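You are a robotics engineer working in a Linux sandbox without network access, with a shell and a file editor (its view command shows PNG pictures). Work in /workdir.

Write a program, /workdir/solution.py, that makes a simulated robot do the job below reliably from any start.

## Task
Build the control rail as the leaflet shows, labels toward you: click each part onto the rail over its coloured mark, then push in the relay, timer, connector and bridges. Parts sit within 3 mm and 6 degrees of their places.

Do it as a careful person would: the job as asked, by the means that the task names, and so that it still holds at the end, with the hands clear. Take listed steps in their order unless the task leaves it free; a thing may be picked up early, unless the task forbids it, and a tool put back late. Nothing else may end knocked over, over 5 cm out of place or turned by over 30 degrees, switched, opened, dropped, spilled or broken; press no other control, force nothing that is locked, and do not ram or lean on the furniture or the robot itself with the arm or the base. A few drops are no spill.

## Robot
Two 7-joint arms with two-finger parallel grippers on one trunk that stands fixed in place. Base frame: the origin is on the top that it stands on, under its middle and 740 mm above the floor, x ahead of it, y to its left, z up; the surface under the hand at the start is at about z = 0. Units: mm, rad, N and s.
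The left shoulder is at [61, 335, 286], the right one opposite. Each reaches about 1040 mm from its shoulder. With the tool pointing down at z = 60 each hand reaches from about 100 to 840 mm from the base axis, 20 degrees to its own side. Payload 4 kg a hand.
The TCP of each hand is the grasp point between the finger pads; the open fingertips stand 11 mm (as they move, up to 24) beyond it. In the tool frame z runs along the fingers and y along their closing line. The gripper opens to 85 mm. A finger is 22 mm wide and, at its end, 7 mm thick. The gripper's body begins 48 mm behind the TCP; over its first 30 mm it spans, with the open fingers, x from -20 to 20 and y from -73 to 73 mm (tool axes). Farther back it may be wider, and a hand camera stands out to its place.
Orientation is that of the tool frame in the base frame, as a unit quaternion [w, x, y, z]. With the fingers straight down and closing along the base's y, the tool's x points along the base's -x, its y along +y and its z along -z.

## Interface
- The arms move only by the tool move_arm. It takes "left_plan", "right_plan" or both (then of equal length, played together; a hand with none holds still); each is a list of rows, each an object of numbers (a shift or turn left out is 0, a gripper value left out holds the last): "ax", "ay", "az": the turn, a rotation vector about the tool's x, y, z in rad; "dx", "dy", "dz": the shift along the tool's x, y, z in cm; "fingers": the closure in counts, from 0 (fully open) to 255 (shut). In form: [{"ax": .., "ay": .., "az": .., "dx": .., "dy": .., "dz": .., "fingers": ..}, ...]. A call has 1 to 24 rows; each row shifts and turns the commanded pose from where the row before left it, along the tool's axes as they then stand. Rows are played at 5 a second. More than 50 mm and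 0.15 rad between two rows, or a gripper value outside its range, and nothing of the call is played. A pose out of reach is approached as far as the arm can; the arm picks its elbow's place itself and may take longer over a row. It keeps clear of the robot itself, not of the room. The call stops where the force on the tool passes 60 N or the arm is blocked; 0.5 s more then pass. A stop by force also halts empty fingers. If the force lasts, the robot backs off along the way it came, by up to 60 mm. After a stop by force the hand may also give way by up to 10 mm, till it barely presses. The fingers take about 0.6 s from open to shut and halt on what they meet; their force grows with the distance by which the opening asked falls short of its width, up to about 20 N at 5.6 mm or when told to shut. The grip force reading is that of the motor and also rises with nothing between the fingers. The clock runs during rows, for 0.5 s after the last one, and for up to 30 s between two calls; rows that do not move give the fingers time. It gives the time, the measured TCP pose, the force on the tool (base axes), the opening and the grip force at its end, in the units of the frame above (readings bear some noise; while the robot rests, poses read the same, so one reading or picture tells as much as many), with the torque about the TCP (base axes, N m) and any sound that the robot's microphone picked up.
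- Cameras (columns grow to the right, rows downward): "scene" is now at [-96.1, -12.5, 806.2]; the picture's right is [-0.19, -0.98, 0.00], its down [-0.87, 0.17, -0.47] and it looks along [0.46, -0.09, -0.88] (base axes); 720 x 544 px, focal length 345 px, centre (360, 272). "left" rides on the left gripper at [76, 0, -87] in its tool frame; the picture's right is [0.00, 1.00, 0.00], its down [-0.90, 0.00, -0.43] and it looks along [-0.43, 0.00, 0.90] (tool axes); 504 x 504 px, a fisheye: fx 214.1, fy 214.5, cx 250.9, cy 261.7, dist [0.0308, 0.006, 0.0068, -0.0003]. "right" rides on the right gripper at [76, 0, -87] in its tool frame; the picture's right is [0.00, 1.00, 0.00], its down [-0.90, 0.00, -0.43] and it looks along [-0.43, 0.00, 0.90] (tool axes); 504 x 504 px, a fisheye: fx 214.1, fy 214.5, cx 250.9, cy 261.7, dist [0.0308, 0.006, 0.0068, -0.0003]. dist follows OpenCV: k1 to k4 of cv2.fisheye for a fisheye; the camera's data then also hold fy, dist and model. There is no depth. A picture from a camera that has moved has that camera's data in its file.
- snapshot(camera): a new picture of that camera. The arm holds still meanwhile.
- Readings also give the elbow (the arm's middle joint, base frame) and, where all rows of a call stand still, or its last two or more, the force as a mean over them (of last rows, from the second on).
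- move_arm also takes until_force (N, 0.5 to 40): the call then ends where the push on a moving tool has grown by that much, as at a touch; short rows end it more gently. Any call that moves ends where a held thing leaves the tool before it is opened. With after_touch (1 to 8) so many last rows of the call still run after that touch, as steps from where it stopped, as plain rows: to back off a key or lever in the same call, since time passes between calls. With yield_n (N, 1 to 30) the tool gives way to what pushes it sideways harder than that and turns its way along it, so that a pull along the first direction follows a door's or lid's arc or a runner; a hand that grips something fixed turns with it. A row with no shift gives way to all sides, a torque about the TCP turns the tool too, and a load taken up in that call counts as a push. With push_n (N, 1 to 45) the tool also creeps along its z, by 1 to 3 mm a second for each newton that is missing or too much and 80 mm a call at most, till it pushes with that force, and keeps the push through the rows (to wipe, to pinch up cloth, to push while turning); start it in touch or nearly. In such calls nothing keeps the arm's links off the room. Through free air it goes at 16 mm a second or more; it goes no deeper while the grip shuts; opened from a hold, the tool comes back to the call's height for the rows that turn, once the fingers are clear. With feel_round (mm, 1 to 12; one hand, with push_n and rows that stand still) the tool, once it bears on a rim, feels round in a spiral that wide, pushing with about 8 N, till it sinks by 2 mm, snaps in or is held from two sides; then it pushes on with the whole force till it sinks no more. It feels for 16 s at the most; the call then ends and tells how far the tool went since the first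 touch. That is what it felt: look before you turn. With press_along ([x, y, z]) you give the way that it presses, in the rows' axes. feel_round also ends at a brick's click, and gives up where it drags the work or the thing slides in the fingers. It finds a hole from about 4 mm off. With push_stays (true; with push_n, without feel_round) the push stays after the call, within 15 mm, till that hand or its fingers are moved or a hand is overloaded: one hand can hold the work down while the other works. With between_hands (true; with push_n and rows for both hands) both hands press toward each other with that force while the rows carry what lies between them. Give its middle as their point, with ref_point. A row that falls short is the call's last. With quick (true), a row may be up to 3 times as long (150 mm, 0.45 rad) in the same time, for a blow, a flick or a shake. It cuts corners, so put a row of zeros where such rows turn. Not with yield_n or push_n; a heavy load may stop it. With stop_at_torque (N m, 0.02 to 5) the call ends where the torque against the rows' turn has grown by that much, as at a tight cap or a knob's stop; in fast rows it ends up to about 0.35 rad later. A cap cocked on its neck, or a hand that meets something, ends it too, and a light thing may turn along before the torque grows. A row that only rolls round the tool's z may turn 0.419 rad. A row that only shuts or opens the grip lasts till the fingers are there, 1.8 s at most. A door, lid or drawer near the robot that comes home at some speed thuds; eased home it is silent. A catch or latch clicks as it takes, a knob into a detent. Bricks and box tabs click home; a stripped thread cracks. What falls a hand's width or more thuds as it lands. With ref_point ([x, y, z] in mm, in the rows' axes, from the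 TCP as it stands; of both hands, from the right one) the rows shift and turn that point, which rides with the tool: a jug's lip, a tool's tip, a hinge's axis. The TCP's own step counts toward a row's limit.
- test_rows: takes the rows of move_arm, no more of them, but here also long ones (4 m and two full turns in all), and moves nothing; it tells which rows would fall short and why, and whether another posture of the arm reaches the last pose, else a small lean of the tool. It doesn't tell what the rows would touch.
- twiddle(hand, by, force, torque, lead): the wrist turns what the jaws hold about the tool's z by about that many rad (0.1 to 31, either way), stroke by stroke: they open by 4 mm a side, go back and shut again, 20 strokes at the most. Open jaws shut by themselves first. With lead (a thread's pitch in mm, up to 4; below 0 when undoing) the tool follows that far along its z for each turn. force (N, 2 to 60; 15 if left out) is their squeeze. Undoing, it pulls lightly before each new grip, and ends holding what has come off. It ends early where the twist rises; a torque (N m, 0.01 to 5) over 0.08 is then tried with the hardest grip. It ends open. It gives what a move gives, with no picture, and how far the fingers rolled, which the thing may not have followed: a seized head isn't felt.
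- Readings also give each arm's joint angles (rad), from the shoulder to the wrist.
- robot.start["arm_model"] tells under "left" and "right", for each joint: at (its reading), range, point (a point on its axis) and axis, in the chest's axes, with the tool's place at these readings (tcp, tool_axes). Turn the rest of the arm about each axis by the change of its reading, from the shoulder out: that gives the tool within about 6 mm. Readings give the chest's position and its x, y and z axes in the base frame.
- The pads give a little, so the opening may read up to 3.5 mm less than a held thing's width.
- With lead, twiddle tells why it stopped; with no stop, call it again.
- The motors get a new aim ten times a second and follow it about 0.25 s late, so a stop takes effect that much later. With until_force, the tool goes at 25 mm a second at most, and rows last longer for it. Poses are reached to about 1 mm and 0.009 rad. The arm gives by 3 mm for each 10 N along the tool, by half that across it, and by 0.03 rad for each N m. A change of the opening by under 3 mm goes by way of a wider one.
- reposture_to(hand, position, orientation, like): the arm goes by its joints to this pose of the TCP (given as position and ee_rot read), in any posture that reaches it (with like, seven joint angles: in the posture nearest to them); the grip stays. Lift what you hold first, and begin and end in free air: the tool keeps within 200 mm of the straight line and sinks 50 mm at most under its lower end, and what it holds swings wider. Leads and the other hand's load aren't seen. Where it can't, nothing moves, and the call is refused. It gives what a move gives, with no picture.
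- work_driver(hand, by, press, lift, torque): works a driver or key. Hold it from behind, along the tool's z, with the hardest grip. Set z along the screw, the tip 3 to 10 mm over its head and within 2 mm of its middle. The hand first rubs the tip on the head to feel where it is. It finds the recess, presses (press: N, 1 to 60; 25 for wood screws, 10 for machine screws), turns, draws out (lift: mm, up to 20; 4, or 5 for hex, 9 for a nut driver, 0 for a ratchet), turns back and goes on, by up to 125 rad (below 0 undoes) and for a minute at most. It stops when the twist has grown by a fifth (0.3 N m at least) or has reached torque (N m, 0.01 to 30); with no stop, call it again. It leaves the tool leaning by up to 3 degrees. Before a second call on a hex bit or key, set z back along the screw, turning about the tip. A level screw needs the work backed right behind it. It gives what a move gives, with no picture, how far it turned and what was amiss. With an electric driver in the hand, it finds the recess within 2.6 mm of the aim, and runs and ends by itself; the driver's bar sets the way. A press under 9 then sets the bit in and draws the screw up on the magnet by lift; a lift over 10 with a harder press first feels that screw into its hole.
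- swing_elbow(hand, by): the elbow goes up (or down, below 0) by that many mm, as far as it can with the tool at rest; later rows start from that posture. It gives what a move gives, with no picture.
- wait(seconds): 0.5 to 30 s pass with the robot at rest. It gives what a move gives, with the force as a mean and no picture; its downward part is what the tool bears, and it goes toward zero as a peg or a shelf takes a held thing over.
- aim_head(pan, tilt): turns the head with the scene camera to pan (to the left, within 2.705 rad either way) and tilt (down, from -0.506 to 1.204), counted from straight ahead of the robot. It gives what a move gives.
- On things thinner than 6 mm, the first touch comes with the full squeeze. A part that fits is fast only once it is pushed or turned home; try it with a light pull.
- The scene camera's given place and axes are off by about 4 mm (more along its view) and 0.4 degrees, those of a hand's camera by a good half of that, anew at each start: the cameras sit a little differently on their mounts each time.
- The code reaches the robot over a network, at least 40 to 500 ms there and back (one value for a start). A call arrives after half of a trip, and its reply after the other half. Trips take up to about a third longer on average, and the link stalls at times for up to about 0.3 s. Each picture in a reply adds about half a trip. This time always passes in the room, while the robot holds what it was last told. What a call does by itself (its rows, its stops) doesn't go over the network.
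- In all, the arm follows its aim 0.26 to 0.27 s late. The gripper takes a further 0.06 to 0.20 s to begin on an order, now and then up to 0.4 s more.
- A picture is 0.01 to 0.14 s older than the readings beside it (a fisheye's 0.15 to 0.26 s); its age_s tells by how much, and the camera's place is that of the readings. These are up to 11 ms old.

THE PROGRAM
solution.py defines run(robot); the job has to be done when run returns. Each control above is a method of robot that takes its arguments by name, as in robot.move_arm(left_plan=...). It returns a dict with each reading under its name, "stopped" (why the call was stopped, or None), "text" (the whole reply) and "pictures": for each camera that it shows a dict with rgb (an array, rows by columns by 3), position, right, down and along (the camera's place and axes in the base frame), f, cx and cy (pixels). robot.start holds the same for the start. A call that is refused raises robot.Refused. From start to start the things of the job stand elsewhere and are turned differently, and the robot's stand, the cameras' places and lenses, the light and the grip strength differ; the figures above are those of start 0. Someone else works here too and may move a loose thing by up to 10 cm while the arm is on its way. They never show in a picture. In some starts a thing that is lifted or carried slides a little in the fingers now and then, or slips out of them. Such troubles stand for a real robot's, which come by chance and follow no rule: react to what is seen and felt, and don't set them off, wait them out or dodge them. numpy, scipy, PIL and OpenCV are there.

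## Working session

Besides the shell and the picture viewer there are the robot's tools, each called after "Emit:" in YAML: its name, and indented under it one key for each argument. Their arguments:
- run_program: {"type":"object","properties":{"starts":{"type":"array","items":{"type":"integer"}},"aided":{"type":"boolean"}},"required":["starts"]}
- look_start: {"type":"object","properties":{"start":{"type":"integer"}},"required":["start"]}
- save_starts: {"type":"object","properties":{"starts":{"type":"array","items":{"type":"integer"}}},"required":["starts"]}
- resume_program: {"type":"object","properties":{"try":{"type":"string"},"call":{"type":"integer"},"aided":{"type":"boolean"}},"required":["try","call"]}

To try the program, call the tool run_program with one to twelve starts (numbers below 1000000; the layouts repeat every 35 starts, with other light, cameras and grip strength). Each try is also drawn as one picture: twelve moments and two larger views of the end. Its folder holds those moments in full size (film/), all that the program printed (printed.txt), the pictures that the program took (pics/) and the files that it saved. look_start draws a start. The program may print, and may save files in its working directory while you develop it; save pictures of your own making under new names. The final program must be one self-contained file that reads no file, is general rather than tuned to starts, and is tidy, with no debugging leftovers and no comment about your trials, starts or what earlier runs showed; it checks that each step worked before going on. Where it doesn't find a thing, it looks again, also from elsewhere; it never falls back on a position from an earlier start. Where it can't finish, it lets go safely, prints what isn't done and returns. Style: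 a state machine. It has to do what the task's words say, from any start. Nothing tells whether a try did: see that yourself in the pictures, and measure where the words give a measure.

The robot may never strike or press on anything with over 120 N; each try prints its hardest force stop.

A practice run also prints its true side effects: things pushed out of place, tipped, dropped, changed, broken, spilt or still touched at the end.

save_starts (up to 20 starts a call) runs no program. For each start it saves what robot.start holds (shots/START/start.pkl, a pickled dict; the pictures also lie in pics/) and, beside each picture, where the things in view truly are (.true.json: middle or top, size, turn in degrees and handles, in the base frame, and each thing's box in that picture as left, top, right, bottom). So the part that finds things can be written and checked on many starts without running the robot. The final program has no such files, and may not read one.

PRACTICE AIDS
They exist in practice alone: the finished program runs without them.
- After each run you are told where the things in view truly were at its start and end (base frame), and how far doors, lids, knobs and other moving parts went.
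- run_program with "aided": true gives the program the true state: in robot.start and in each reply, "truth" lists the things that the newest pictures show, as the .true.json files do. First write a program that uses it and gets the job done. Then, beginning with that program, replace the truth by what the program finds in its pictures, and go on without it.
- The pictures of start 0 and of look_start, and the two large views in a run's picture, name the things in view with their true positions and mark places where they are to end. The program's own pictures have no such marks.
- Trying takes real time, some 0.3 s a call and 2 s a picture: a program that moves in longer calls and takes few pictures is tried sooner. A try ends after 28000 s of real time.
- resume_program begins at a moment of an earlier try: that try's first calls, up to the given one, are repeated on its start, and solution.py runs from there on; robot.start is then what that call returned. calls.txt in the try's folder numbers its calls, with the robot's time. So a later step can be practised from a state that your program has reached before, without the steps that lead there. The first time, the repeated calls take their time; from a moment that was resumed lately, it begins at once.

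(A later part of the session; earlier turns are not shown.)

```bash
cd /workdir; cat src/g_bench.py src/j_look.py
```

```text
# ------------------------------------------------------------------- what is where on the table

SURE = .42    # the support from which a find counts


def rests(kind, usual):
    """The turns in which a kind lies on a level floor: the usual ones, or the rare ones."""
    faces = [np.eye(3), rot('x', 180), rot('y', 90), rot('x', 90), rot('y', -90), rot('x', -90)]
    for i, R in enumerate(faces[:4] if kind.two_way else faces):
        flat = abs(R[2]) @ kind.shape.size < kind.shape.size.min() + 1
        if usual == (flat or i == 0 and kind not in BRIDGES):
            yaws = np.arange(0, 180 if kind.two_way and i < 2 else 360, 6 if kind.shape.radius > 28 else 10)
            yield rot('z', yaws) @ R, abs(R[2]) @ kind.shape.size / 2


def leanings(kind):
    """Turns in coarse steps all round."""
    tilts = [rot('y', a) @ rot('z', b) for a in (35, 65, 115, 145) for b in range(0, 180 if kind.two_way else 360, 45)]
    return np.concatenate([rot('z', np.arange(0, 360, 18)) @ R for R in tilts])


def best_views(views, place, blockers=(), count=3):
    """The views that show a place best, from different sides."""
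    probes = place + np.array([(0, 0, 5), (16, 16, 5), (-16, 16, 5), (16, -16, 5), (-16, -16, 5)])
    ranks = {}
    for view in views:
        rank = length(view.eye - place) + length((view.eye - place)[:2])
        hidden = (~view.shows(probes, blockers)).sum() if rank < 850 else 5
        if hidden < 3:
            ranks[view] = rank + 120 * hidden
    chosen = []
    for view in sorted(ranks, key=ranks.get):
        if all(length(view.eye - other.eye) > 25 for other in chosen):
            chosen.append(view)
    return chosen[:count]


def climb(kind, T, patches, level):
    """Tilts and shifts a part for as long as the evidence for it grows."""
    turns = Rotation.from_rotvec(np.radians(list(itertools.product((-1, 0, 1), repeat=3))))
    best = -1e9
    for size, step in ((16, 2.5), (7, 1.3)):
        tilts = Rotation.from_rotvec(size * turns.as_rotvec()).as_matrix()
        for _ in range(4):
            (better, evidence), = sweep_shape(kind.shape, kind.paint, tilts @ T[:3, :3], placed(T, kind.shape.middle),
                                              lattice(2 * step, step, 2 * step), patches, level)
            if evidence <= best:
                break
            T, best = better, evidence
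    return T


def right_way_up(kind, T, views):
    """The pose of a block that stands on one of its ends, going by the marks on its top where near views show them."""
    over = pose(kind.shape.middle, rot('x', 180)) @ pose(-kind.shape.middle)
    upright = T if T[2, 2] > 0 else T @ over
    x, y, z = kind.shape.size
    face = placed(upright, grid(spaced(2.5 - x / 2, x / 2 - 2.5, 1), spaced(2.5 - y / 2, y / 2 - 2.5, 1), z))
    mottles = []
    for view in views:
        sight = view.eye - face.mean((0, 1))
        if length(sight) ** 3 < 290 ** 2 * sight[2] and view.shows(face.reshape(-1, 3)).all():
            colours = sample(view.rgb, view.project(face)).astype(float)
            detail = colours - cv2.GaussianBlur(colours, (0, 0), 3, borderType=cv2.BORDER_REFLECT)
            mottles.append(length(detail.std((0, 1))) / length(colours.mean((0, 1))))
    return T if not mottles else upright if max(mottles) > .04 else upright @ over


class Bench:
    """The table with the board, the trays, the leaflet and the parts."""

    def __init__(self, table, board, trays, leaflet):
        self.table, self.board, self.trays, self.leaflet = table, board, trays, leaflet
        self.tall = room_bodies(table, leaflet)
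        self.loose, self.fitted = [], []
        self.leads, self.refuted = [], []    # finds that are not sure, and finds that a closer look did not bear out
        (x0, x1), (y0, y1) = table
        self.cells = grid(np.arange(x0 + 15, x1 - 15, 5.), np.arange(y0 + 15, y1 - 15, 5.), 15.)

    @property
    def fixed(self):
        return [self.board] + self.trays + self.fitted

    def round_about(self, place, but=None):
        return [thing for thing in self.fixed + self.loose if thing is not but and thing.distance(place[None])[0] < 130]

    def balance(self, view):
        """Tells a view the bare table's colour in it."""
        points = self.cells[::4, ::4].reshape(-1, 3) * (1, 1, 0)
        points = points[np.argsort(length(points - view.eye))[:900]]
        for body in [self.board, self.tall[1]] + self.trays:
            points = points[body.shape.hull.distance(local(body.pose, points)) > 12]
        points = points[view.shows(points, self.tall[1:])][:400]
        if len(points) > 15:
            view.white = np.log(np.median(sample(view.rgb, view.project(points)), 0) + 6.)
        return view

    def spots(self, views, least=.11):
        """Places with edges or colours that no known thing accounts for, the clearest first."""
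        cells = self.cells.reshape(-1, 3)
        total, weight = np.zeros(len(cells)), np.full(len(cells), .15)
        for view in views:
            if view.cells is None:
                near = np.flatnonzero(length(cells - view.eye) < min(480, 2 * view.eye[2]))
                view.cells = near[view.shows(cells[near], self.tall[1:])]
                strength, direction = ridges(view.rgb)
                strength = np.maximum(strength - .3, 0)
                maps = np.dstack([strength, strength * np.cos(2 * direction), strength * np.sin(2 * direction),
                                  np.isin(colour_names(view.rgb, view.white), range(2, DIM))]) * view.free[..., None]
                view.signs = sample(cv2.GaussianBlur(maps, (0, 0), 2), view.project(cells[view.cells]))
            signs = np.zeros((len(cells), 4), np.float32)
            signs[view.cells] = view.signs
            for thing in self.fixed + self.loose:
                covered = Thing(thing.shape.hull, thing.pose).hides(view.eye, cells[view.cells], 4)
                signs[view.cells[covered], :3 if thing in self.trays else 4] = 0
            signs = cv2.GaussianBlur(signs.reshape(len(self.cells), -1, 4), (0, 0), 2.2).reshape(-1, 4)[view.cells]
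            corners = np.maximum(signs[:, 0] - length(signs[:, 1:3]), 0)
            share = np.minimum(330 / length(cells[view.cells] - view.eye), 1.2) ** 4
            total[view.cells] += share * np.sqrt(corners + .15 * signs[:, 3] ** 2)
            weight[view.cells] += share
        level = cv2.GaussianBlur((total / weight).reshape(self.cells.shape[:2]), (0, 0), 1.8).ravel()
        known = set(self.loose)
        while level.max() > least:
            place = cells[level.argmax()]
            yield place
            level[length(cells - place) < 27] = 0
            for part in set(self.loose) - known:
                near = np.flatnonzero(level > least)
                level[near[part.distance(cells[near]) < 28]] = 0
            known = set(self.loose)

    def floors(self, place, span):
        """The heights on which a part near a place may stand, each with the height that hides it."""
        found, bare = [], True
        for thing in [self.board] + self.trays:
            outside = (abs(local(thing.pose, place) - thing.shape.middle) - thing.shape.size / 2)[:2].max()
            bare &= outside > -span
            if outside < 0:
                found += [(BOARD_TOP, 0), (RAIL_TOP, 0)] if thing is self.board else [(TRAY_FLOOR, TRAY_TOP), (TRAY_TOP, 0)]
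        if abs(local(self.board.pose, place)[1]) < 20 and (BOARD_TOP, 0) in found:
            tops = {round(part.corners[:, 2].max()) for part in self.fitted if length((part.middle - place)[:2]) < 25}
            found += [(height, 0) for height in tops | {SEAT}]
        return [(0., 0.)] * bool(bare) + found

    def appraise(self, kind, T, views, patches, level, freedom, others):
        """Fits a part to the views; gives it with the evidence for it, or None if it cannot be so."""
        T, support = fit(kind.shape, T, views, others, freedom, (4, 2.5))
        if kind in BLOCKS and abs(T[2, 2]) > .9:
            T = right_way_up(kind, T, views)
        part = Part(kind, T)
        skin = placed(T, kind.shape.skin)
        room = gap_to(skin, np.zeros(len(skin)), self.fixed, skin[:, 2].min())
        room = gap_to(skin, np.full(len(skin), -12.), MAST + self.tall, room)
        colour = colour_match(kind, T, views, others)
        if not -3 < room < 3 or support < .3 or colour < (-.2 if kind.colour in ('plain', 'dark') else .25):
            return None
        (_, part.score), = sweep_shape(kind.shape, kind.paint, T[None, :3, :3], part.middle, lattice(1, 1), patches, level)
        part.support = support
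        part.score *= (.5 + support) * (1 if freedom is ON_PLANE else .9)
        return part

    def identify(self, place, views, kinds, thorough=False, but=None):
        """The part of one of these kinds that the views show best near a place, or None."""
        others = self.round_about(place, but)
        patches = [Patch(view, place + UP * 5, 70) for view in views]
        for patch, tray in itertools.product(patches, self.trays):
            if tray.distance(place[None])[0] < 50:
                patch.discount(tray)
        inner = [patch.colours[:, patch.size // 3:-patch.size // 3, patch.size // 3:-patch.size // 3] for patch in patches]
        present = np.mean([(maps > 0).sum((1, 2)) for maps in inner], 0) > 25
        guesses = []
        for kind in kinds:
            if present[COLOURS.index('blue' if kind is SUPPLY and not thorough else kind.colour)]:
                shifts = lattice(12 if but else 8 + .55 * kind.shape.radius, 2.3)
                lying = [*rests(kind, True), *(rests(kind, False) if thorough else ())]
                for (floor, level), (turns, height) in itertools.product(self.floors(place, 25), lying):
                    found = sweep_shape(kind.shape, kind.paint, turns, (*place[:2], floor + height), shifts, patches, level, 2)
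                    guesses += [(evidence, kind, T, level) for T, evidence in found]
        guesses.sort(key=lambda guess: -guess[0])
        guesses = [guess for guess in guesses if guess[0] > max(10, .5 * guesses[0][0])]
        parts = [self.appraise(kind, T, views, patches, level, ON_PLANE, others) for _, kind, T, level in guesses[:6]]
        if thorough and guesses:
            _, kind, T, _ = guesses[0]
            middle = placed(T, kind.shape.middle)
            level = max(level for _, level in self.floors(middle, 0))
            starts = sweep_shape(kind.shape, kind.paint, leanings(kind), middle, lattice(8, 2.6, 8), patches, level, 5)
            for T in [T for T, _ in starts] + [T for _, other, T, _ in guesses[:3] if other is kind]:
                parts.append(self.appraise(kind, climb(kind, T, patches, level), views, patches, level, ANY_WAY, others))
        return max(filter(None, parts), key=lambda part: part.score, default=None)

    def confirm(self, part, views):
        """Tells whether the views show a loose part about where it was, and corrects its pose."""
        others = self.round_about(part.middle, part)
        patches = [Patch(view, part.middle, 70) for view in views]
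        level = max(level for _, level in self.floors(part.middle, 0))
        (near, _), = sweep_shape(part.shape, part.kind.paint, rot('z', np.arange(-12, 13, 4)) @ part.pose[:3, :3], part.middle,
                                 lattice(8, 1.3), patches, level)
        guesses = [part.pose, near] + [near @ pose(R=rot('z', 180))] * (not part.kind.two_way)
        finds = [self.appraise(part.kind, T, views, patches, level, ON_PLANE, others) for T in guesses]
        if not any(found and found.support > .52 for found in finds):
            finds.append(self.identify(part.middle, views, [part.kind], but=part))
        best = max(filter(None, finds), key=lambda found: found.score, default=None)
        if best is None or best.support < SURE - .04 or best.score < 20:
            return False
        part.pose, part.score, part.support = best.pose, best.score, best.support
        return True

    def follow_board(self, views, held=()):
        """Tells whether the views show the board, and corrects its pose."""
        reach = (8, 5, 2.5, 2)
        T, support = fit(BOARD, self.board.pose, views, [*self.fitted, *self.loose, *held], reach=reach)
        guesses = [find_board(view) for view in views if support < .5]
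        finds = [fit(BOARD, guess, views, held, reach=reach) for guess in guesses if guess is not None]
        T, support = max(finds + [(T, support)], key=lambda found: found[1])
        if support > .45:
            for part in self.fitted:
                part.pose = T @ inv(self.board.pose) @ part.pose
            self.board.pose = T
        return support > .45

    def review(self, views):
        """Brings what is known up to date with new views, where they show it."""
        seen = best_views(views, self.board.middle, self.tall[1:])
        if seen:
            self.follow_board(seen)
        for tray in self.trays:
            seen = best_views(views, tray.middle, self.tall[1:])
            T, support = fit(tray.shape, tray.pose, seen, self.loose, reach=(8, 5, 2.5))
            if len(seen) > 1 and support < .45:
                T, support = find_tray(tray.shape, tray.pose, seen, 110, 30)
            tray.pose = T if support > .45 else tray.pose
        for part in self.loose + self.leads:
            seen = best_views(views, part.middle, self.tall[1:])
            if len(seen) > 1 and (part in self.leads or not self.confirm(part, seen)):
                (self.leads if part in self.leads else self.loose).remove(part)

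    def missing(self):
        """The kinds of the kit's parts that are not accounted for."""
        return list(Counter(KIT) - Counter(part.kind for part in self.loose + self.fitted))

    def faint_spots(self, views):
        return self.spots(views, .06)

    def pockets(self, _):
        return [placed(tray.pose, (x, y, 15)) for tray in self.trays for x, y, _, _ in POCKETS[TRAYS.index(tray.shape)]]

    def tops(self, _):
        return [p for thing in [self.board] + self.trays for p in placed(thing.pose, grid(*(
            spaced(a, b, 36) for a, b in thing.shape.bounds.T[:2]), 15).reshape(-1, 3))]

    def find_parts(self, views, rounds):
        """Adds the missing parts that the views show. Each round names places, kinds and thoroughness."""
        for places, kinds, thorough in rounds:
            for place in places(views) if set(kinds) & set(self.missing()) else ():
                wanted = [kind for kind in self.missing() if kind in kinds]
                if not wanted:
                    break
                seen = best_views(views, place, self.tall[1:])
                if seen and all(part.distance(place[None])[0] > 6 for part in self.loose):
                    part = self.identify(place, seen, wanted, thorough=thorough)
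                    if part and not thorough and (part.support < .52 or part.kind in BRIDGES and part.middle[2] > 6):
                        part = self.identify(part.middle, best_views(views, part.middle, self.tall[1:]) or seen, wanted,
                                             thorough=part.kind in BRIDGES) or part
                    if part and self.doubts(part) < (3 if part.support > SURE + .08 else 2):
                        self.admit(part)

    def doubts(self, part):
        """How often the same find was not borne out."""
        return sum(other.kind is part.kind and length(other.middle - part.middle) < 6 for other in self.refuted)

    def refute(self, part):
        """Notes that a find was not borne out, and tells how often that was so."""
        self.refuted.append(Part(part.kind, part.pose))
        return self.doubts(part)

    def admit(self, part):
        """Takes up a find in place of weaker ones in the same space; a weak one is only a lead."""
        sure = bool(part.support > SURE and part.score > 25)
        skin = placed(part.pose, part.shape.skin)
        rivals = [other for other in self.loose + self.leads
                  if other.distance(skin).min() < -3 or length(other.middle - part.middle) < 8]
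        if all((sure, part.score) > (other in self.loose, other.score) for other in rivals):
            self.loose = [other for other in self.loose if other not in rivals] + [part] * sure
            self.leads = [other for other in self.leads if other not in rivals] + [part] * (not sure)


# -------------------------------------------------------------------------------------- looking

class Lookout:
    """Takes the hands' cameras to where they are needed, and measures with them."""

    def __init__(self, rig, bench):
        self.rig, self.bench = rig, bench
        self.field = None    # a view with open fingers, to tell what a camera would see

    def look(self, arm):
        return self.bench.balance(self.rig.look(arm))

    def visit(self, arm, T):
        """The view from a tool pose, or None if the arm cannot get there."""
        try:
            if arm.gap < 80:
                self.rig.grip(arm, 85)
            self.rig.travel(arm, T)
            self.rig.rest(arm)
        except Setback:
            return None
        return self.look(arm)

    def calibrate(self, arm, twist):
        """Finds how an arm's camera sits, by looking at the board from three sides. Gives the views, or none."""
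        board, views = self.bench.board, []
        side = heading(board.middle - arm.shoulder) + twist
        for turn in (90, 180, 270)[::1 if arm.joints[6] * arm.signs[6] > 0 else -1]:
            poses = [facing_down(board.pose[:3, 3] + UP * 112, side + turn + more) @ pose((-back, 0, 0))
                     for more in (0, 25, -25, 50, -50) for back in (45, 10, -40)]
            tries = (self.visit(arm, T) for T in poses if self.rig.best_posture(arm, T, hand_balls(85), 20))
            views += itertools.islice(filter(None, itertools.islice(tries, 3)), 1)
        guesses = [T for T in map(find_board, views) if T is not None]
        if len(views) < 2 or not guesses:
            return []
        guess = pose(np.mean(guesses, 0)[:3, 3], Rotation.from_matrix(np.array(guesses)[:, :3, :3]).mean().as_matrix())
        mount, T, support = max((calibrate(views, start) for start in (guess, board.pose)), key=lambda found: found[2])
        if support < .68:
            return []
        arm.mount, board.pose, self.field = mount, T, views[0]
        for view in views:
            view.pose = view.given @ mount
        return views

    def viewpoints(self, cells, height, wanted, shift):
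        """Arms with tool poses from which each of the cells is seen often enough."""
        rig, field = self.rig, self.field
        camera = inv(field.tool) @ field.given
        blockers = rig.room[1:] + MAST + [arm.column for arm in rig.arms]
        lo, hi = cells.min(0) - 70 + shift, cells.max(0) + 100
        options = []
        for eye in grid(np.arange(lo[0], hi[0], 80), np.arange(lo[1], hi[1], 80), height - CAMERA[2]).reshape(-1, 3):
            near = np.flatnonzero(length(cells - eye) < 1.4 * eye[2])
            for body in blockers:
                near = near[~body.hides(eye, cells[near])]
            for arm, turn in itertools.product(rig.arms, (90, 180, 270)):
                T = facing_down(eye, heading(eye - arm.shoulder) + turn) @ pose(-CAMERA)
                if len(near) and 200 < length((T[:3, 3] - arm.shoulder)[:2]) < 680:
                    covered = near[sample(field.free, field.project(cells[near], T @ camera)) > 0]
                    worth = (1 if turn == 180 else .85) * (.7 if eye[1] * np.sign(arm.shoulder[1]) < -30 else 1)
                    options.append((arm, T, covered, worth * (1.3 - .3 * length(cells[covered] - eye) / eye[2])))
        chosen, lacking = [], np.full(len(cells), wanted)
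        while options:
            gains = [worth @ lacking[covered] for _, _, covered, worth in options]
            if max(gains) < 3:
                break
            arm, T, covered, _ = options.pop(int(np.argmax(gains)))
            if rig.best_posture(arm, T, hand_balls(85), 25):
                lacking[covered] = np.maximum(lacking[covered] - 1, 0)
                chosen.append((arm, T))
                options = [option for option in options if length((option[1] @ camera - T @ camera)[:3, 3]) > 50]
        return chosen

    def scan(self, place, radius, height, wanted=2, shift=0.):
        """Views of the table within a radius of a place."""
        cells = self.bench.cells[3::7, 3::7] if radius > 100 else self.bench.cells[::3, ::3]
        cells = cells[(length((cells - place)[..., :2]) < radius) & (cells[..., 0] > -95)]
        for body in self.rig.room + MAST + [arm.column for arm in self.rig.arms]:
            cells = cells[body.distance(cells) > 5]
        views, plan = [], self.viewpoints(cells, height, wanted, shift) if len(cells) else []
        for arm in self.rig.arms[::-1]:
            poses = [T for other, T in plan if other is arm]
            while poses:
                ways = [abs(self.rig.best_posture(arm, T, hand_balls(85))[0] - arm.joints).max() for T in poses]
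                views.append(self.visit(arm, poses.pop(int(np.argmin(ways)))))
        return list(filter(None, views))

    def find_load(self, arm, view):
        """The held part in the tool frame as a view shows it, which is only across the line of sight."""
        part, (x, y, z) = arm.held, arm.tool[:3, :3].T
        across = unit(np.cross(y, part.middle - view.eye))
        freedom = np.array([[*across, 0, 0, 0], [*y, 0, 0, 0], [0, 0, 0, *y]])
        turns = Rotation.from_rotvec(np.outer(np.radians(np.arange(-36, 37, 3)), y)).as_matrix() @ part.pose[:3, :3]
        (slid, _), = sweep_shape(part.shape, part.kind.paint, turns, part.middle, lattice(12, 1.)[:, :2] @ (x, z),
                                 [Patch(view, part.middle, 70)])
        finds = [fit(part.shape, T, [view], self.bench.fitted, freedom, (3, 2), .3) for T in (part.pose, slid)]
        T, support = finds[finds[1][1] > finds[0][1] + .08]
        seen = Part(part.kind, inv(arm.tool) @ T)
        seen.support = support
        return seen
```

```bash
cd /workdir; cat src/h_motion.py
```

```text
# -------------------------------------------------------------------------------------- motion

UPPER_ARM, FOREARM, HAND = 420.8, 314.4, 309.5
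CRUISE = 99.    # the height at which the lowest point of a hand or its load travels
STIFFNESS = np.array([6.7, 6.7, 2.3])    # of an upright tool, in N for each mm
FOLDS = [(.45, 1.55), (.05, 1.95), (-.2, 1.8), (-.45, 1.9)]    # of shoulder and elbow, to pass things by
WRIST_TO_TOOL = np.diag([-1., -1., 1.])


class Setback(Exception):
    """A step did not go as planned."""


class Refusal(Setback):
    """The robot would not carry out a call."""


def chain_of_balls(a, b, radius, step=25.):
    return Balls(np.linspace(a, b, 1 + math.ceil(np.linalg.norm(np.subtract(b, a)) / step)), radius)


MAST = [Thing(Shape([box((-130, 80), 58, 40, 112)], step=0)),
        Balls([(0, 0, z) for z in (0, 15, 30)], 53.), chain_of_balls((-15, 0, 110), (-150, 0, 760), 32.),
        Balls([(-115, 0, 810)], 95.)]


def gap_to(centres, radii, obstacles, enough):
    """Least distance between a set of spheres and the obstacles, capped at enough."""
    middle = (centres.min(0) + centres.max(0)) / 2
    extent = (length(centres - middle) + radii).max()
    least = enough
    for obstacle in obstacles:
        if obstacle.distance(middle[None])[0] - extent < least:
            least = min(least, float((obstacle.distance(centres) - radii).min()))
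    return least


def zyz(M):
    return np.stack([np.arctan2(M[:, 1, 2], M[:, 0, 2]), np.arccos(np.clip(M[:, 2, 2], -1, 1)),
                     np.arctan2(M[:, 2, 1], -M[:, 2, 0])], 1)


class Arm:
    """One arm's readings, kinematics and body."""

    def __init__(self, rig, name):
        self.rig, self.name = rig, name
        left = name == 'left'
        self.shoulder = np.array([60., 330. if left else -330., 285.7])
        self.signs = np.array([-1, 1, 1, 1, 1, 1, 1] if left else [1, 1, -1, 1, -1, 1, -1])
        self.limits = np.array(rig.robot.start['arm_model'][name]['range'])
        self.column = chain_of_balls(self.shoulder * (1, 1, 0), self.shoulder, 51., 18.)
        self.mount = np.eye(4)    # how the camera sits off its given place
        self.load = None          # the held part, with its pose in the tool frame
        self.seen = None          # the same part as the hand's camera first showed it
        self.width = 0.           # its width between the pads

    def read(self, key):
        return np.array(self.rig.reading[f'{self.name}_{key}'], float)

    @property
    def tool(self):
        return pose(self.read('position'), Rotation.from_quat(np.roll(self.read('ee_rot'), -1)).as_matrix())

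    @property
    def joints(self):
        return self.read('joint angles')

    @property
    def gap(self):
        return float(np.clip(self.read('finger_gap'), 0, 85))

    @property
    def held(self):
        """The held part in the base frame."""
        return Part(self.load.kind, self.tool @ self.load.pose)

    def links(self, joints):
        """Elbows, wrists and tool poses for rows of joint angles."""
        a = np.degrees(np.atleast_2d(joints) * self.signs).T
        upper = rot('z', a[0]) @ rot('y', a[1]) @ rot('z', a[2])
        fore = upper @ rot('y', a[3])
        T = np.tile(np.eye(4), (len(upper), 1, 1))
        T[:, :3, :3] = fore @ rot('z', a[4]) @ rot('y', a[5]) @ rot('z', a[6]) @ WRIST_TO_TOOL
        elbow = self.shoulder + UPPER_ARM * upper[:, :, 2]
        wrist = elbow + FOREARM * fore[:, :, 2]
        T[:, :3, 3] = wrist + HAND * T[:, :3, 2]
        return elbow, wrist, T

    def postures(self, T):
        """All joint angles that put the tool at T, and how awkward each of them is."""
        wrist = T[:3, 3] - HAND * T[:3, 2]
        span = float(length(wrist - self.shoulder))
        if not 240 < span < 722:
            return np.zeros((0, 7)), np.zeros(0)
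        axis = (wrist - self.shoulder) / span
        along = (UPPER_ARM ** 2 - FOREARM ** 2 + span ** 2) / (2 * span)
        top = unit(UP - axis * axis[2])
        swing = np.radians(np.arange(-72., 73, 4) + 1e-3)[:, None]
        elbow = self.shoulder + along * axis + math.sqrt(UPPER_ARM ** 2 - along ** 2) * (
            top * np.cos(swing) + np.cross(axis, top) * np.sin(swing))
        upper, fore = unit(elbow - self.shoulder), unit(wrist - elbow)
        hinge = unit(np.cross(upper, fore))
        first = zyz(np.stack([np.cross(hinge, upper), hinge, upper], 2))
        last = zyz(np.stack([np.cross(hinge, fore), hinge, fore], 1) @ T[:3, :3] @ WRIST_TO_TOOL)
        bend = np.arccos((upper * fore).sum(1))[:, None]
        both = [[angles, angles * (1, -1, 1) + (np.pi, 0, np.pi)] for angles in (first, last)]
        q = np.concatenate([np.hstack([a, bend, b]) for a, b in itertools.product(*both)]) * self.signs
        q = (q + np.pi) % (2 * np.pi) - np.pi
        room = np.minimum(q - self.limits[:, 0], self.limits[:, 1] - q).min(1)
        cost = (np.tile(abs(swing[:, 0]), 4) + .5 * abs(q[:, 2]) + .25 * q[:, 4] ** 2 + 5 * np.maximum(0, .35 - room)
                + 3 * np.maximum(0, .35 - abs(q[:, 5])) + .8 * (q[:, 5] < 0) + np.maximum(0, abs(q[:, 0]) - 1.8))
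        keep = room > .07
        return q[keep], cost[keep]

    def follow(self, joints, T):
        """The posture that reaches a near pose T from the given one, or None."""
        q, _ = self.postures(T)
        change = abs(q - joints).max(1, initial=0)
        return q[change.argmin()] if len(q) and change.min() < .9 else None

    def limb(self, joints):
        """Spheres round the links down to the gripper, for rows of joint angles."""
        elbow, wrist, T = self.links(joints)
        chains = [np.linspace(self.shoulder + 0 * elbow, elbow, 10)[1:], np.linspace(elbow, wrist, 9)[1:],
                  np.linspace(wrist, T[:, :3, 3] - 150 * T[:, :3, 2], 6)[1:]]
        return np.concatenate(chains).transpose(1, 0, 2), np.repeat([56., 52., 47.], [9, 8, 5]), T

    def body(self, joints=None):
        """The whole arm above its column, roughly, as an obstacle."""
        centres, radii, T = self.limb(self.joints if joints is None else joints)
        hand = placed(T[0], [(0, 35, -55), (0, -35, -55), (0, 0, -5), (0, 0, -105), (68, 0, -110), (55, 0, -155)])
        return Balls(np.concatenate([centres[0], hand]), np.r_[radii, 44, 44, 54, 48, 32, 48])

    def hand(self):
        return hand_balls(self.gap, self.load)

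    def clearance(self, joints, hand, obstacles, floor=None, enough=40.):
        """Least distance from the obstacles, and from the level floor, over rows of joint angles."""
        limbs, radii, tools = self.limb(joints)
        hands = hand.centres @ tools[:, :3, :3].transpose(0, 2, 1) + tools[:, None, :3, 3]
        least = enough if floor is None else min(enough, float((hands[..., 2] - hand.radii).min() - floor))
        least = gap_to(limbs.reshape(-1, 3), np.tile(radii, len(limbs)), obstacles, least)
        least = gap_to(limbs[:, -7:].reshape(-1, 3), np.tile(radii[-7:], len(limbs)), [self.column], least)
        for i in range(0, len(hands), 4):
            some = hands[i:i + 4]
            least = gap_to(some.reshape(-1, 3), np.tile(hand.radii, len(some)), [self.column] + obstacles, least)
        return least


def way_out(T):
    """The most upward direction in the plane of the pads."""
    return unit(UP - T[:3, 1] * T[2, 1])


def sweep(a, b):
    return np.linspace(a, b, 2 + int(abs(b - a).max() / .07))


class Rig:
    """The robot's two arms, moved clear of each other and of the room."""

    def __init__(self, robot):
        self.robot, self.reading = robot, robot.start
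        self.arms = [Arm(self, 'left'), Arm(self, 'right')]
        self.room = []                # walls and other tall things
        self.snaps = self.pops = 0    # how often a latch was heard to take, and to let go

    def other(self, arm):
        return self.arms[arm is self.arms[0]]

    def fixtures(self, arm):
        return self.room + MAST + [self.other(arm).column]

    def call(self, control, **arguments):
        try:
            self.reading = getattr(self.robot, control)(**arguments)
        except self.robot.Refused as refusal:
            raise Refusal(f'{control} was refused: {refusal}')
        heard = ' '.join(line for line in self.reading['text'].splitlines() if line.startswith('heard'))
        self.snaps += heard.count('snap') + heard.count('click')
        self.pops += heard.count('pop')
        return self.reading

    def look(self, arm):
        picture = self.robot.snapshot(camera=arm.name)['pictures'][arm.name]
        bodies = MAST + [a.column for a in self.arms] + [self.other(arm).body()]
        view = View(picture, arm.mount, arm.tool, arm.gap, bodies)
        view.arm = arm
        return view

    def best_posture(self, arm, T, hand, margin=10., near=None):
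        """A good posture for the pose T that is clear of the fixtures, and its cost; or None."""
        q, cost = arm.postures(T)
        fixtures = self.fixtures(arm)
        if not len(q) or gap_to(placed(T, hand.centres), hand.radii, fixtures + [arm.column], margin) < margin:
            return None
        cost = cost + .12 * abs(q - (arm.joints if near is None else near)).max(1)
        for i in np.argsort(cost)[[0, *range(1, min(len(q), 36), 3)]]:
            centres, radii, _ = arm.limb(q[i])
            if gap_to(centres[0], radii, fixtures, margin + 8) >= margin + 8:
                return q[i], cost[i]
        return None

    def route(self, arm, goal, obstacles, shunned=()):
        """Postures that lead to the goal along straight lines in the joints, but not first to a shunned one; or None."""
        start, hand = arm.joints, arm.hand()
        floor = CRUISE - 15
        need = min([15.] + [arm.clearance(q, hand, obstacles, floor) - 3 for q in (start, goal)])
        stops = [q - (0, lift, 0, lift / 3, 0, -lift, 0) for q in (start, goal) for lift in (.12, .3)]
        for q, (q2, q4) in itertools.product(np.linspace(start, goal, 5), FOLDS):
            stops.append(np.array([q[0], q2, 0, q4, 0, np.pi - q2 - q4, q[6]]))
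        random = np.random.default_rng(len(shunned))
        stops += [start + random.random() * (goal - start) + random.normal(0, .35, 7) - (0, .2, 0, 0, 0, 0, 0)
                  for _ in range(16)]
        stops = np.array([start, goal, *np.clip(stops, arm.limits[:, 0] + .1, arm.limits[:, 1] - .1)])

        def clear(postures):
            return arm.clearance(postures, hand, obstacles, floor, need) >= need

        duration, passable = abs(stops[:, None] - stops).max(2) + .5, set()
        for q in shunned:
            duration[0, abs(stops - q).max(1) < .2] = np.inf
        while True:
            before, way = dijkstra(duration, indices=0, return_predecessors=True)[1], [1]
            if before[1] < 0:
                return None
            while way[0]:
                way.insert(0, before[way[0]])
            for a, b in set(zip(way, way[1:])) - passable:
                path = sweep(stops[a], stops[b])
                if not clear(stops[b]):
                    duration[:, b] = np.inf
                elif not (clear(path[::4]) and clear(path)):
                    duration[a, b] = duration[b, a] = np.inf
                else:
                    passable.add((a, b))
                    continue
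                break
            else:
                return list(stops[way])

    def make_way(self, arm, postures):
        """Folds the other arm away if it stands near any of these postures."""
        other = self.other(arm)

        def distance(joints):
            return gap_to(*swept, [other.body(joints)], 200.)

        bodies = [arm.body(q) for q in postures]
        swept = np.concatenate([b.centres for b in bodies]), np.concatenate([b.radii for b in bodies])
        if distance(other.joints) > 45:
            return
        roll, turn = other.joints[6], other.joints[0]
        parks = [np.array([q1, q2, 0, q4, 0, np.pi - q2 - q4, roll])
                 for q1 in np.arange(-2.8, 2.9, .4) for q2, q4 in ((-.2, 2.05), (.15, 1.75))]
        obstacles = self.fixtures(other)
        parks = [q for q in parks if other.clearance(q, other.hand(), obstacles) > 20]
        parks.sort(key=lambda q: 2 * abs(q[0] - turn) + abs(q[0]) + 5 * (q[0] > 1.3) - min(distance(q), 130) / 12)
        for park in parks[:8]:
            if distance(park) > 20 and self.go(other, park, obstacles + [arm.body()]):
                return

    def swing(self, arm, a, b, T=None):
        """Moves an arm from one posture to another, in pieces that are straight enough for the robot."""
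        path = arm.links(sweep(a, b))[2][:, :3, 3]
        stray = length(path - np.linspace(path[0], path[-1], len(path))).max()
        sag = min(path[0, 2], path[-1, 2]) - path[:, 2].min()
        pieces = 1 + int(math.sqrt(max(stray / 130, sag / 25)))
        for i, q in enumerate(np.linspace(a, b, pieces + 1)[1:], 1):
            target = T if T is not None and i == pieces else arm.links(q)[2][0]
            reply = self.call('reposture_to', hand=arm.name, position=target[:3, 3].tolist(), like=q.tolist(),
                              orientation=np.roll(Rotation.from_matrix(target[:3, :3]).as_quat(), 1).tolist())
            if reply['stopped']:
                raise Setback(f'the {arm.name} arm was stopped: {reply["stopped"]}')

    def go(self, arm, goal, obstacles, T=None):
        """Takes an arm to a posture, by another route where the robot refuses one. Tells whether it got there."""
        shunned = []
        while len(shunned) < 5:
            way = self.route(arm, goal, obstacles, shunned)
            if not way:
                break
            try:
                for a, b in zip(way, way[1:]):
                    self.swing(arm, a, b, T if b is way[-1] else None)
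                return True
            except Refusal:
                shunned.append(b)
        return False

    def travel(self, arm, T, joints=None, beside=False):
        """Takes the tool to T through free air. With beside, the other arm stays where it is."""
        if joints is None:
            found = self.best_posture(arm, T, arm.hand())
            if not found:
                raise Setback(f'the {arm.name} arm cannot reach {T[:3, 3].round()}')
            joints = found[0]
        fixtures = self.fixtures(arm)
        if not beside:
            way = self.route(arm, joints, fixtures) or [arm.joints, joints]
            self.make_way(arm, [q for a, b in zip(way, way[1:]) for q in sweep(a, b)[::2]] + [joints])
        if not self.go(arm, joints, fixtures + [self.other(arm).body()], T):
            raise Setback(f'the {arm.name} arm finds no way to {T[:3, 3].round()}')

    def shift(self, arm, move, turn=np.zeros(3), step=30., rest=0, gap=None, **options):
        """Moves the tool in a straight line by a shift and a rotation vector (rad), both in base axes."""
        R = arm.tool[:3, :3]
        n = max(1, math.ceil(length(np.asarray(move, float)) / step), math.ceil(length(turn) / .12))
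        twist = R.T @ turn / n
        rows = []
        for _ in range(n):
            rows.append(dict(zip(('dx', 'dy', 'dz', 'ax', 'ay', 'az'), np.r_[R.T @ move / n / 10, twist].tolist())))
            R = R @ Rotation.from_rotvec(twist).as_matrix()
        if gap is not None:
            rows[0]['fingers'] = closure(gap)
        rows += [{'dz': 0.}] * rest
        for i in range(0, len(rows), 24):
            reply = self.call('move_arm', **{f'{arm.name}_plan': rows[i:i + 24]}, **options)
            if reply['stopped']:
                break
        return reply

    def glide(self, arm, T, **options):
        """Moves the tool in a straight line to T."""
        reply = self.shift(arm, *offset(arm.tool, T), **options)
        if reply['stopped'] or length((T - arm.tool)[:3, 3]) > 8:
            raise Setback(f'the {arm.name} hand did not get to {T[:3, 3].round()}: {reply["stopped"] or "it fell short"}')

    def creep(self, arm, T, stride, **options):
        """Glides to T in several calls, each of which makes up for the error of the one before."""
        back = (arm.tool - T)[:3, 3]
        for share in np.linspace(1, 0, 1 + math.ceil(length(back) / stride))[1:]:
            self.glide(arm, pose(back * share) @ T, **options)

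    def settle(self, arm, T, tolerance):
        """Corrects the tool's pose in small steps."""
        for gain in (.75, .55, .45):
            move, turn = offset(arm.tool, T)
            if length(move) < tolerance and length(turn) < .015 * tolerance:
                break
            self.shift(arm, gain * move, gain * turn)

    def withdraw(self, arm):
        """Takes a hand up to where it can travel."""
        for step, most in ((7, 22), (20, 150), (20, 150)):
            hand, way = arm.hand(), way_out(arm.tool)
            lack = CRUISE - (placed(arm.tool, hand.centres)[:, 2] - hand.radii).min()
            if lack > 4:
                reply = self.shift(arm, way * min(lack / way[2], most), step=step, rest=most > 22)
                if reply['stopped']:
                    raise Setback(f'the {arm.name} hand was stopped on its way up: {reply["stopped"]}')

    def grip(self, arm, gap):
        return self.call('move_arm', **{f'{arm.name}_plan': [{'fingers': closure(gap)}]})

    def rest(self, arm):
        """Lets the arm come to rest, as it has to for a picture."""
        return self.shift(arm, np.zeros(3))
```

```bash
cd /workdir; cat src/i_plan.py
```

```text
# ------------------------------------------------------------------------------------- planning

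STEEPEST = 62.    # the most that the tool may lean at the table
TURN_COST = 8.    # the cost of each quarter turn that is left for another pick
FACES = [np.eye(3), rot('y', 90), rot('y', -90), rot('x', 90), rot('x', -90), rot('x', 180)]
Grip = namedtuple('Grip', 'tool width span opening cost')   # tool is in the part's frame; span is the width, if askew
Reach = namedtuple('Reach', 'tool hover joints cost')       # joints is the posture at hover, clear above tool
Pick = namedtuple('Pick', 'part arm grip reach purpose more cost')    # more is the number of picks still to follow


def hover_over(T, hand):
    """The pose on the way out from T at which the hand is high enough to travel."""
    lowest = (placed(T, hand.centres)[:, 2] - hand.radii).min()
    return pose(way_out(T) * max(CRUISE - lowest, 25) / way_out(T)[2]) @ T


def clearances(tools, hand, obstacles, enough=6.):
    """For each of some similar tool poses, the hand's least distance from the table and the obstacles."""
    found = [np.zeros(0)]
    for i in range(0, len(tools), 64):
        points = hand.centres @ tools[i:i + 64, :3, :3].transpose(0, 2, 1) + tools[i:i + 64, None, :3, 3]
        least = np.minimum(points[..., 2] - hand.radii, enough)
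        middles = points.mean(0)
        spread = length(points - middles).max(0) + hand.radii
        for obstacle in obstacles:
            near = obstacle.distance(middles) - spread < enough
            if near.any():
                least[:, near] = np.minimum(least[:, near], obstacle.distance(points[:, near]) - hand.radii[near])
        found.append(least.min(1))
    return np.concatenate(found)


def grips_on(kind, hold, R, offsets, depths):
    """Tool poses in a part's frame that grip a hold with the tool turned by R; the width gripped; their costs."""
    middle, width = hold.mean(0), round(abs(R[:, 1]) @ (hold[1] - hold[0]))
    ticks = [[middle[k]] if abs(R[k, 1]) > .5 else spaced(*hold[:, k], 1.) for k in range(3)]
    face = (np.stack(np.meshgrid(*ticks), -1).reshape(-1, 3) - middle) @ R
    offsets, tips = np.array(offsets, float), face[:, 2].min() - .5 + np.array(depths)
    across, along = 1. * (abs(face[:, 0] - offsets[:, None]) < PAD_WIDTH / 2), 1. * (face[:, 2] < tips[:, None])
    area = across @ along.T + 1e-6
    lever = (across * face[:, 0]) @ along.T / area - (kind.shape.middle - middle) @ R[:, 0]
    i, j = np.nonzero(area > 45)
    tools = np.tile(pose(R=R), (len(i), 1, 1))
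    tools[:, :3, 3] = middle + np.c_[offsets[i], np.zeros(len(i)), tips[j] - tip_reach(width)] @ R.T
    return tools, width, 70 / area[i, j] + abs(lever[i, j]) / 15


def resting(kind, R):
    """The pose of a part that is turned by R and stands on the table at the origin."""
    return pose(-R @ kind.shape.middle * (1, 1, 0) - UP * (kind.shape.corners @ R[2]).min(), R)


def squared(R, k):
    """The turn R, with that one of its axes which is nearest to the frame's axis k laid along it."""
    axis = R[:, abs(R[k]).argmax()]
    return Rotation.align_vectors([np.eye(3)[k] * np.sign(axis[k])], [axis])[0].as_matrix() @ R


def squeezed(part):
    """A part in the tool frame, once the pads have centred and squared it."""
    return Part(part.kind, pose(part.middle * (1, 0, 1), squared(part.pose[:3, :3], 1)) @ pose(-part.shape.middle))


def settled(part):
    """A part as it comes to rest on the table."""
    return Part(part.kind, pose(part.middle * (1, 1, 0)) @ resting(part.kind, squared(part.pose[:3, :3], 2)))


def turns_needed(kind, R):
    """How many quarter turns a part is from the way in which it is best picked up: upright, a bridge flat."""
    if kind in BRIDGES:
        return round(math.acos(min(abs(R[2, 1]), 1)) / (np.pi / 2), 1)
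    return round(lean_of(R[:3, 2]) / 90, 1)


class Planner:
    """Chooses grips and postures that keep clear of everything."""

    def __init__(self, rig, bench):
        self.rig, self.bench = rig, bench
        self.failed = []    # arms with tool poses that did not work
        self.used = []      # spots on which a part was set down

    def obstacles(self, place, but=None):
        bench = self.bench
        things = bench.fixed + bench.loose + bench.tall + MAST + [arm.column for arm in self.rig.arms]
        return [thing for thing in things if thing is not but and thing.distance(place[None])[0] < 300]

    def reach(self, arm, T, width, load, empty=False):
        """How an arm comes down to T; with its load or, if empty, to fetch it. None if it cannot."""
        laden = hand_balls(width, load)
        found = self.rig.best_posture(arm, T, hand_balls(width), 3.)
        hover = hover_over(T, hand_balls(85) if empty else laden)
        if not found or any(arm.follow(found[0], high) is None for high in (hover, hover_over(T, laden))):
            return None
        joints = arm.follow(found[0], hover)
        if arm.clearance(joints, hand_balls(85) if empty else laden, self.rig.fixtures(arm)) < 5:
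            return None
        repeats = sum(length((T - U)[:3, 3]) < 40 and angle_of(inv(U) @ T) < 20
                      for other, U in self.failed if other is arm)
        room = gap_to(placed(T, laden.centres), laden.radii, [self.rig.other(arm).column], 70.)
        return Reach(T, hover, joints, .5 * found[1] + 2.5 * repeats + (70 - room) / 20)

    def best_grip(self, part, tools, width, costs, skew=0):
        """The best of some grips that is free to be taken, or None. A skew turns the hand about the vertical."""
        obstacles = self.obstacles(part.middle)
        if not len(tools) or lean_of(-(part.pose @ tools[0])[:3, 2]) > STEEPEST:
            return None
        span = width
        if skew:
            tools = inv(part.pose) @ pose(part.middle, rot('z', skew)) @ pose(-part.middle) @ part.pose @ tools
            span = 2 * abs(local(tools[0], part.shape.corners)[:, 1]).max()
        order = np.argsort(costs)
        order = order[clearances(part.pose @ tools[order], hand_balls(span + 3), obstacles, 1.) >= .9]
        way = way_out(part.pose @ tools[0])
        path = np.array([pose(way * h) for h in (4, 8, 13, 19, 26, 35, 48, 65, 90)])
        best = None
        for i, opening in itertools.product(order[np.unique(np.geomspace(1, len(order), 24).astype(int)) - 1]
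                                            if len(order) else (), (span + 15, span + 7)):
            if best is None or costs[i] + 4 / 6 < best.cost:
                T, hand = part.pose @ tools[i], hand_balls(opening)
                room = min(clearances(path @ T, hand, obstacles).min(), clearances(T[None], hand, obstacles)[0] * 5)
                if room > 1.5 and (best is None or costs[i] + 4 / room < best.cost):
                    best = Grip(tools[i], width, span, min(opening, 85), costs[i] + 4 / room)
        return best

    def mounting(self, arm, load, width, goal):
        """How an arm brings the part in its hand to its place, or None."""
        obstacles, found = self.obstacles(goal[:3, 3]), []
        for twin in load.kind.twins:
            T = goal @ twin @ inv(load.pose)
            room = min(clearances(T[None], hand_balls(width + more), obstacles)[0] for more in (0, 6))
            reach = room > -.3 and lean_of(-T[:3, 2]) < 20 and self.reach(arm, T, width, load)
            found += [reach._replace(cost=reach.cost + 1 / np.clip(room, .3, 3))] if reach else []
        return min(found, key=lambda reach: reach.cost, default=None)

    def fetchers(self, kind, goal):
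        """The arms by which a part gets to its place: those that reach it or, for a bridge, hand it to one that does."""
        able = [arm for arm in self.rig.arms
                if any(self.rig.best_posture(arm, goal @ facing_down(UP * 60, yaw), hand_balls(40)) for yaw in (0, 180))]
        return [self.rig.other(arm) for arm in able] if kind in BRIDGES else able

    def free_spots(self, arm, fetchers, but):
        """The roomiest places on the bare table that an arm and one of the fetchers reach."""
        bench = self.bench
        spots = bench.cells[4:-4:3, 4:-4:3].reshape(-1, 3) * (1, 1, 0)
        easy = {arm: abs(length((spots - arm.shoulder)[:, :2]) - 485) < 175 for arm in self.rig.arms}
        spots = spots[easy[arm] & np.any([easy[other] for other in fetchers or [arm]], 0) & (spots[:, 0] > 100)]
        things = [thing for thing in bench.fixed + bench.loose + bench.leads if thing is not but]
        room = np.min([thing.shape.hull.distance(local(thing.pose, spots + UP * 10)) for thing in things]
                      + [thing.distance(spots + UP * z) - 60 for thing in bench.tall + MAST for z in (10, 70)]
                      + [other.column.distance(spots) - 90 for other in self.rig.arms], 0)
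        worth = np.minimum(room, 65) - .04 * length(spots - bench.board.middle)
        for place in self.used + [T[:3, 3] for _, T in self.failed]:
            worth -= 25 * (length((spots - place)[:, :2]) < 50)
        chosen = []
        for _ in range(8):
            chosen.append(spots[worth.argmax()])
            worth[length(spots - chosen[-1]) < 70] = -1e9
        return chosen

    def set_downs(self, arm, load, width, goal, but=None):
        """Ways to set the part in an arm's hand down on the table: the most upright first, the best one at each spot."""
        kind, hands = load.kind, [hand_balls(width + 12), hand_balls(width, load)]
        spots = self.free_spots(arm, self.fetchers(kind, goal), but)
        for R in sorted(FACES, key=lambda R: (turns_needed(kind, R), abs(R[2]) @ kind.shape.size)):
            T = resting(kind, R) @ inv(load.pose)
            lift = max(0., 1 - clearances(T[None], hand_balls(width), [])[0])
            for rank, spot in enumerate(spots) if lean_of(-T[:3, 2]) < STEEPEST + 3 and lift < 3 else ():
                obstacles, found = self.obstacles(spot, but), []
                for yaw in range(0, 360, 45):
                    U = pose(spot + UP * lift, rot('z', yaw)) @ T
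                    path = np.array([raised(U, h) for h in (6, 30, 60)])
                    if all(clearances(path, hand, obstacles).min() > 5.5 for hand in hands):
                        found += filter(None, [self.reach(arm, U, width, load)])
                for reach in sorted(found, key=lambda reach: reach.cost)[:2]:
                    yield reach._replace(cost=reach.cost + .2 * rank + TURN_COST * turns_needed(kind, R))

    def leads_on(self, part, goal):
        """Whether a part, were it to lie so, could be picked up in a way that takes it nearer to its place."""
        turns = turns_needed(part.kind, part.pose[:3, :3])
        options = self.picks_to_set_down if turns else self.picks_to_hand_over if part.kind in BRIDGES else self.picks_to_mount
        self.bench.loose.append(part)
        picks = self.weigh(part, options(part, goal), 3)
        self.bench.loose.remove(part)
        return any(pick.more <= turns and pick.reach.cost < 2.5 for pick in picks)

    def setting_down(self, arm, load, width, goal):
        """How an arm sets the part in its hand down so that it is best picked up again; or None."""
        ways = sorted(itertools.islice(self.set_downs(arm, load, width, goal), 12), key=lambda reach: reach.cost)
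        good = (way for way in ways if way.cost < ways[0].cost + TURN_COST / 2
                and self.leads_on(settled(Part(load.kind, way.tool @ load.pose)), goal))
        return next(itertools.chain(good, ways), None)

    def pressing(self, part):
        """An arm, and how it brings its shut fingers onto the top of a fitted part; or None."""
        obstacles, top = self.obstacles(part.middle), part.kind.holds[0][1, 2] + tip_reach(0)
        for x, y, yaw in itertools.product((0, 3, -3, 6, -6, 10), (0, 8), (0, 180)):
            T = part.pose @ facing_down((x, y, top), yaw)
            if clearances(raised(T, 3)[None], hand_balls(0), obstacles)[0] > 2:
                ways = [(arm, self.reach(arm, T, 0, None)) for arm in self.rig.arms]
                if any(reach for _, reach in ways):
                    return min([way for way in ways if way[1]], key=lambda way: way[1].cost)
        return None

    def meeting(self, giver, load, width):
        """Where an arm offers a bridge, held by its ends, to the other one: the Reach of each, or None."""
        taker, found = self.rig.other(giver), []
        for x, z in itertools.product((330, 280, 380, 230), (165, 220)):
            T = facing_down((x, 0, z), math.copysign(90, taker.shoulder[1]), 45)
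            T = T if (T @ load.pose)[2, 2] > 0 else T @ pose(R=rot('z', 180))
            offer = self.rig.best_posture(giver, T, hand_balls(width, load), 20.)
            for yaw in (0, 180) if offer else ():
                U = T @ load.pose @ facing_down((0, 0, load.kind.holds[0][1, 2] - 7 + tip_reach(9)), yaw)
                hover = U @ pose((0, 0, -75))
                take = self.rig.best_posture(taker, hover, hand_balls(85), 20.)
                if take and taker.follow(take[0], U) is not None:
                    repeats = sum(length((V - T)[:3, 3]) < 30 or length((V - U)[:3, 3]) < 30 for _, V in self.failed)
                    found.append((Reach(T, T, offer[0], .3 * offer[1] + repeats + z / 200), Reach(U, hover, take[0], .3 * take[1])))
        return min(found, key=lambda pair: pair[0].cost + pair[1].cost, default=None)

    def picks_to_mount(self, part, goal):
        """Picks after which the part can go straight to its place."""
        obstacles = self.obstacles(goal[:3, 3], part)
        for yaw in (0, 180):
            tools, width, costs = grips_on(part.kind, part.kind.holds[0], rot('z', yaw) @ rot('y', 180), range(-9, 10),
                                           (7, 9, 11, 12, 13, 16, 20, 24))
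            for twin in part.kind.twins:
                room = np.min([clearances(goal @ twin @ tools, hand_balls(width + more), obstacles, 3.) for more in (0, 6)], 0)
                keep = room > 1
                grip = self.best_grip(part, tools[keep], width, costs[keep] + 3 / room[keep] - .5)
                for arm in self.rig.arms if grip else ():
                    yield arm, grip, 'carry', lambda load: self.mounting(arm, load, width, goal)

    def picks_to_hand_over(self, part, goal):
        """Picks of a lying bridge by its ends that leave its top free."""
        for yaw, pitch in itertools.product((90, 270), (90, -90)):
            R = rot('z', yaw) @ rot('y', pitch)
            tools, width, costs = grips_on(part.kind, part.kind.holds[0], R, [-12 * R[2, 0]], (7, 8))
            grip = self.best_grip(part, tools, width, costs + 1)
            for arm in self.fetchers(part.kind, goal) if grip else ():
                yield arm, grip, 'hand_over', lambda load: (self.meeting(arm, load, width) or [None])[0]

    def picks_to_set_down(self, part, goal, skews=(0,)):
        """Picks after which the part can be set down in the open, turned toward upright."""
        kind, options = part.kind, []
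        closings = [*rot('z', [0, 90, 180, 270]), *rot('x', [90, -90])]
        for hold, closing, pitch in itertools.product(kind.holds, closings, range(0, 360, 15)):
            turn = closing @ rot('y', pitch)
            leans = [lean_of(-R @ turn[:, 2]) for R in [part.pose[:3, :3]] + FACES]
            faces = [(turns_needed(kind, R), lean, i) for i, (R, lean) in enumerate(zip(FACES, leans[1:])) if lean <= STEEPEST]
            if leans[0] <= STEEPEST and faces:
                turns, lean, i = min(faces)
                tools, width, costs = grips_on(kind, hold, turn, range(-12, 13, 3), np.arange(6, 28, 1.5))
                lift = np.maximum(0, 1.5 - clearances(resting(kind, FACES[i]) @ tools, hand_balls(width), []))
                costs += TURN_COST * turns + (leans[0] / 55) ** 2 + (lean / 55) ** 2 + lift / 2
                if (lift < 3).any() and width > 6:
                    options.append((costs[lift < 3].min(), tools[lift < 3], width, costs[lift < 3], turns))
        for (_, tools, width, costs, turns), skew in itertools.product(sorted(options, key=lambda o: o[0]), skews):
            grip = self.best_grip(part, tools, width, costs + 3 - TURN_COST * turns + abs(skew) / 15, skew)
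            for arm in self.rig.arms if grip else ():
                yield arm, grip, 'set_down', lambda load: next(self.set_downs(arm, load, width, goal, part), None)

    def weigh(self, part, options, enough=8):
        """The first few options that an arm can carry out, with their whole costs."""
        picks = []
        for arm, grip, purpose, onward in options:
            load = Part(part.kind, inv(grip.tool))
            reach = self.reach(arm, part.pose @ grip.tool, grip.width, load, empty=True)
            then = reach and onward(load)
            if then:
                more = 1 + turns_needed(part.kind, (then.tool @ load.pose)[:3, :3]) if purpose == 'set_down' else 0
                picks.append(Pick(part, arm, grip, reach, purpose, more, grip.cost + reach.cost + then.cost))
            if len(picks) >= enough:
                break
        return picks

    def pick(self, parts, goal, aside=False):
        """The best way to pick up one of the parts for the goal or, with aside, to take it out of the way; or None."""
        picks = []
        for part in () if aside else parts:
            picks += self.weigh(part, self.picks_to_mount(part, goal))
            picks += self.weigh(part, self.picks_to_hand_over(part, goal)) if part.kind in BRIDGES else []
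        for part in parts:
            if min([pick.cost for pick in picks], default=99) > 6.5:
                picks += self.weigh(part, self.picks_to_set_down(part, goal), 6)
        for part in parts:
            if min([pick.cost for pick in picks], default=99) > 13:
                picks += self.weigh(part, self.picks_to_set_down(part, goal, (12, -12, 24, -24)), 4)
        return min(picks, key=lambda pick: pick.cost, default=None)
```

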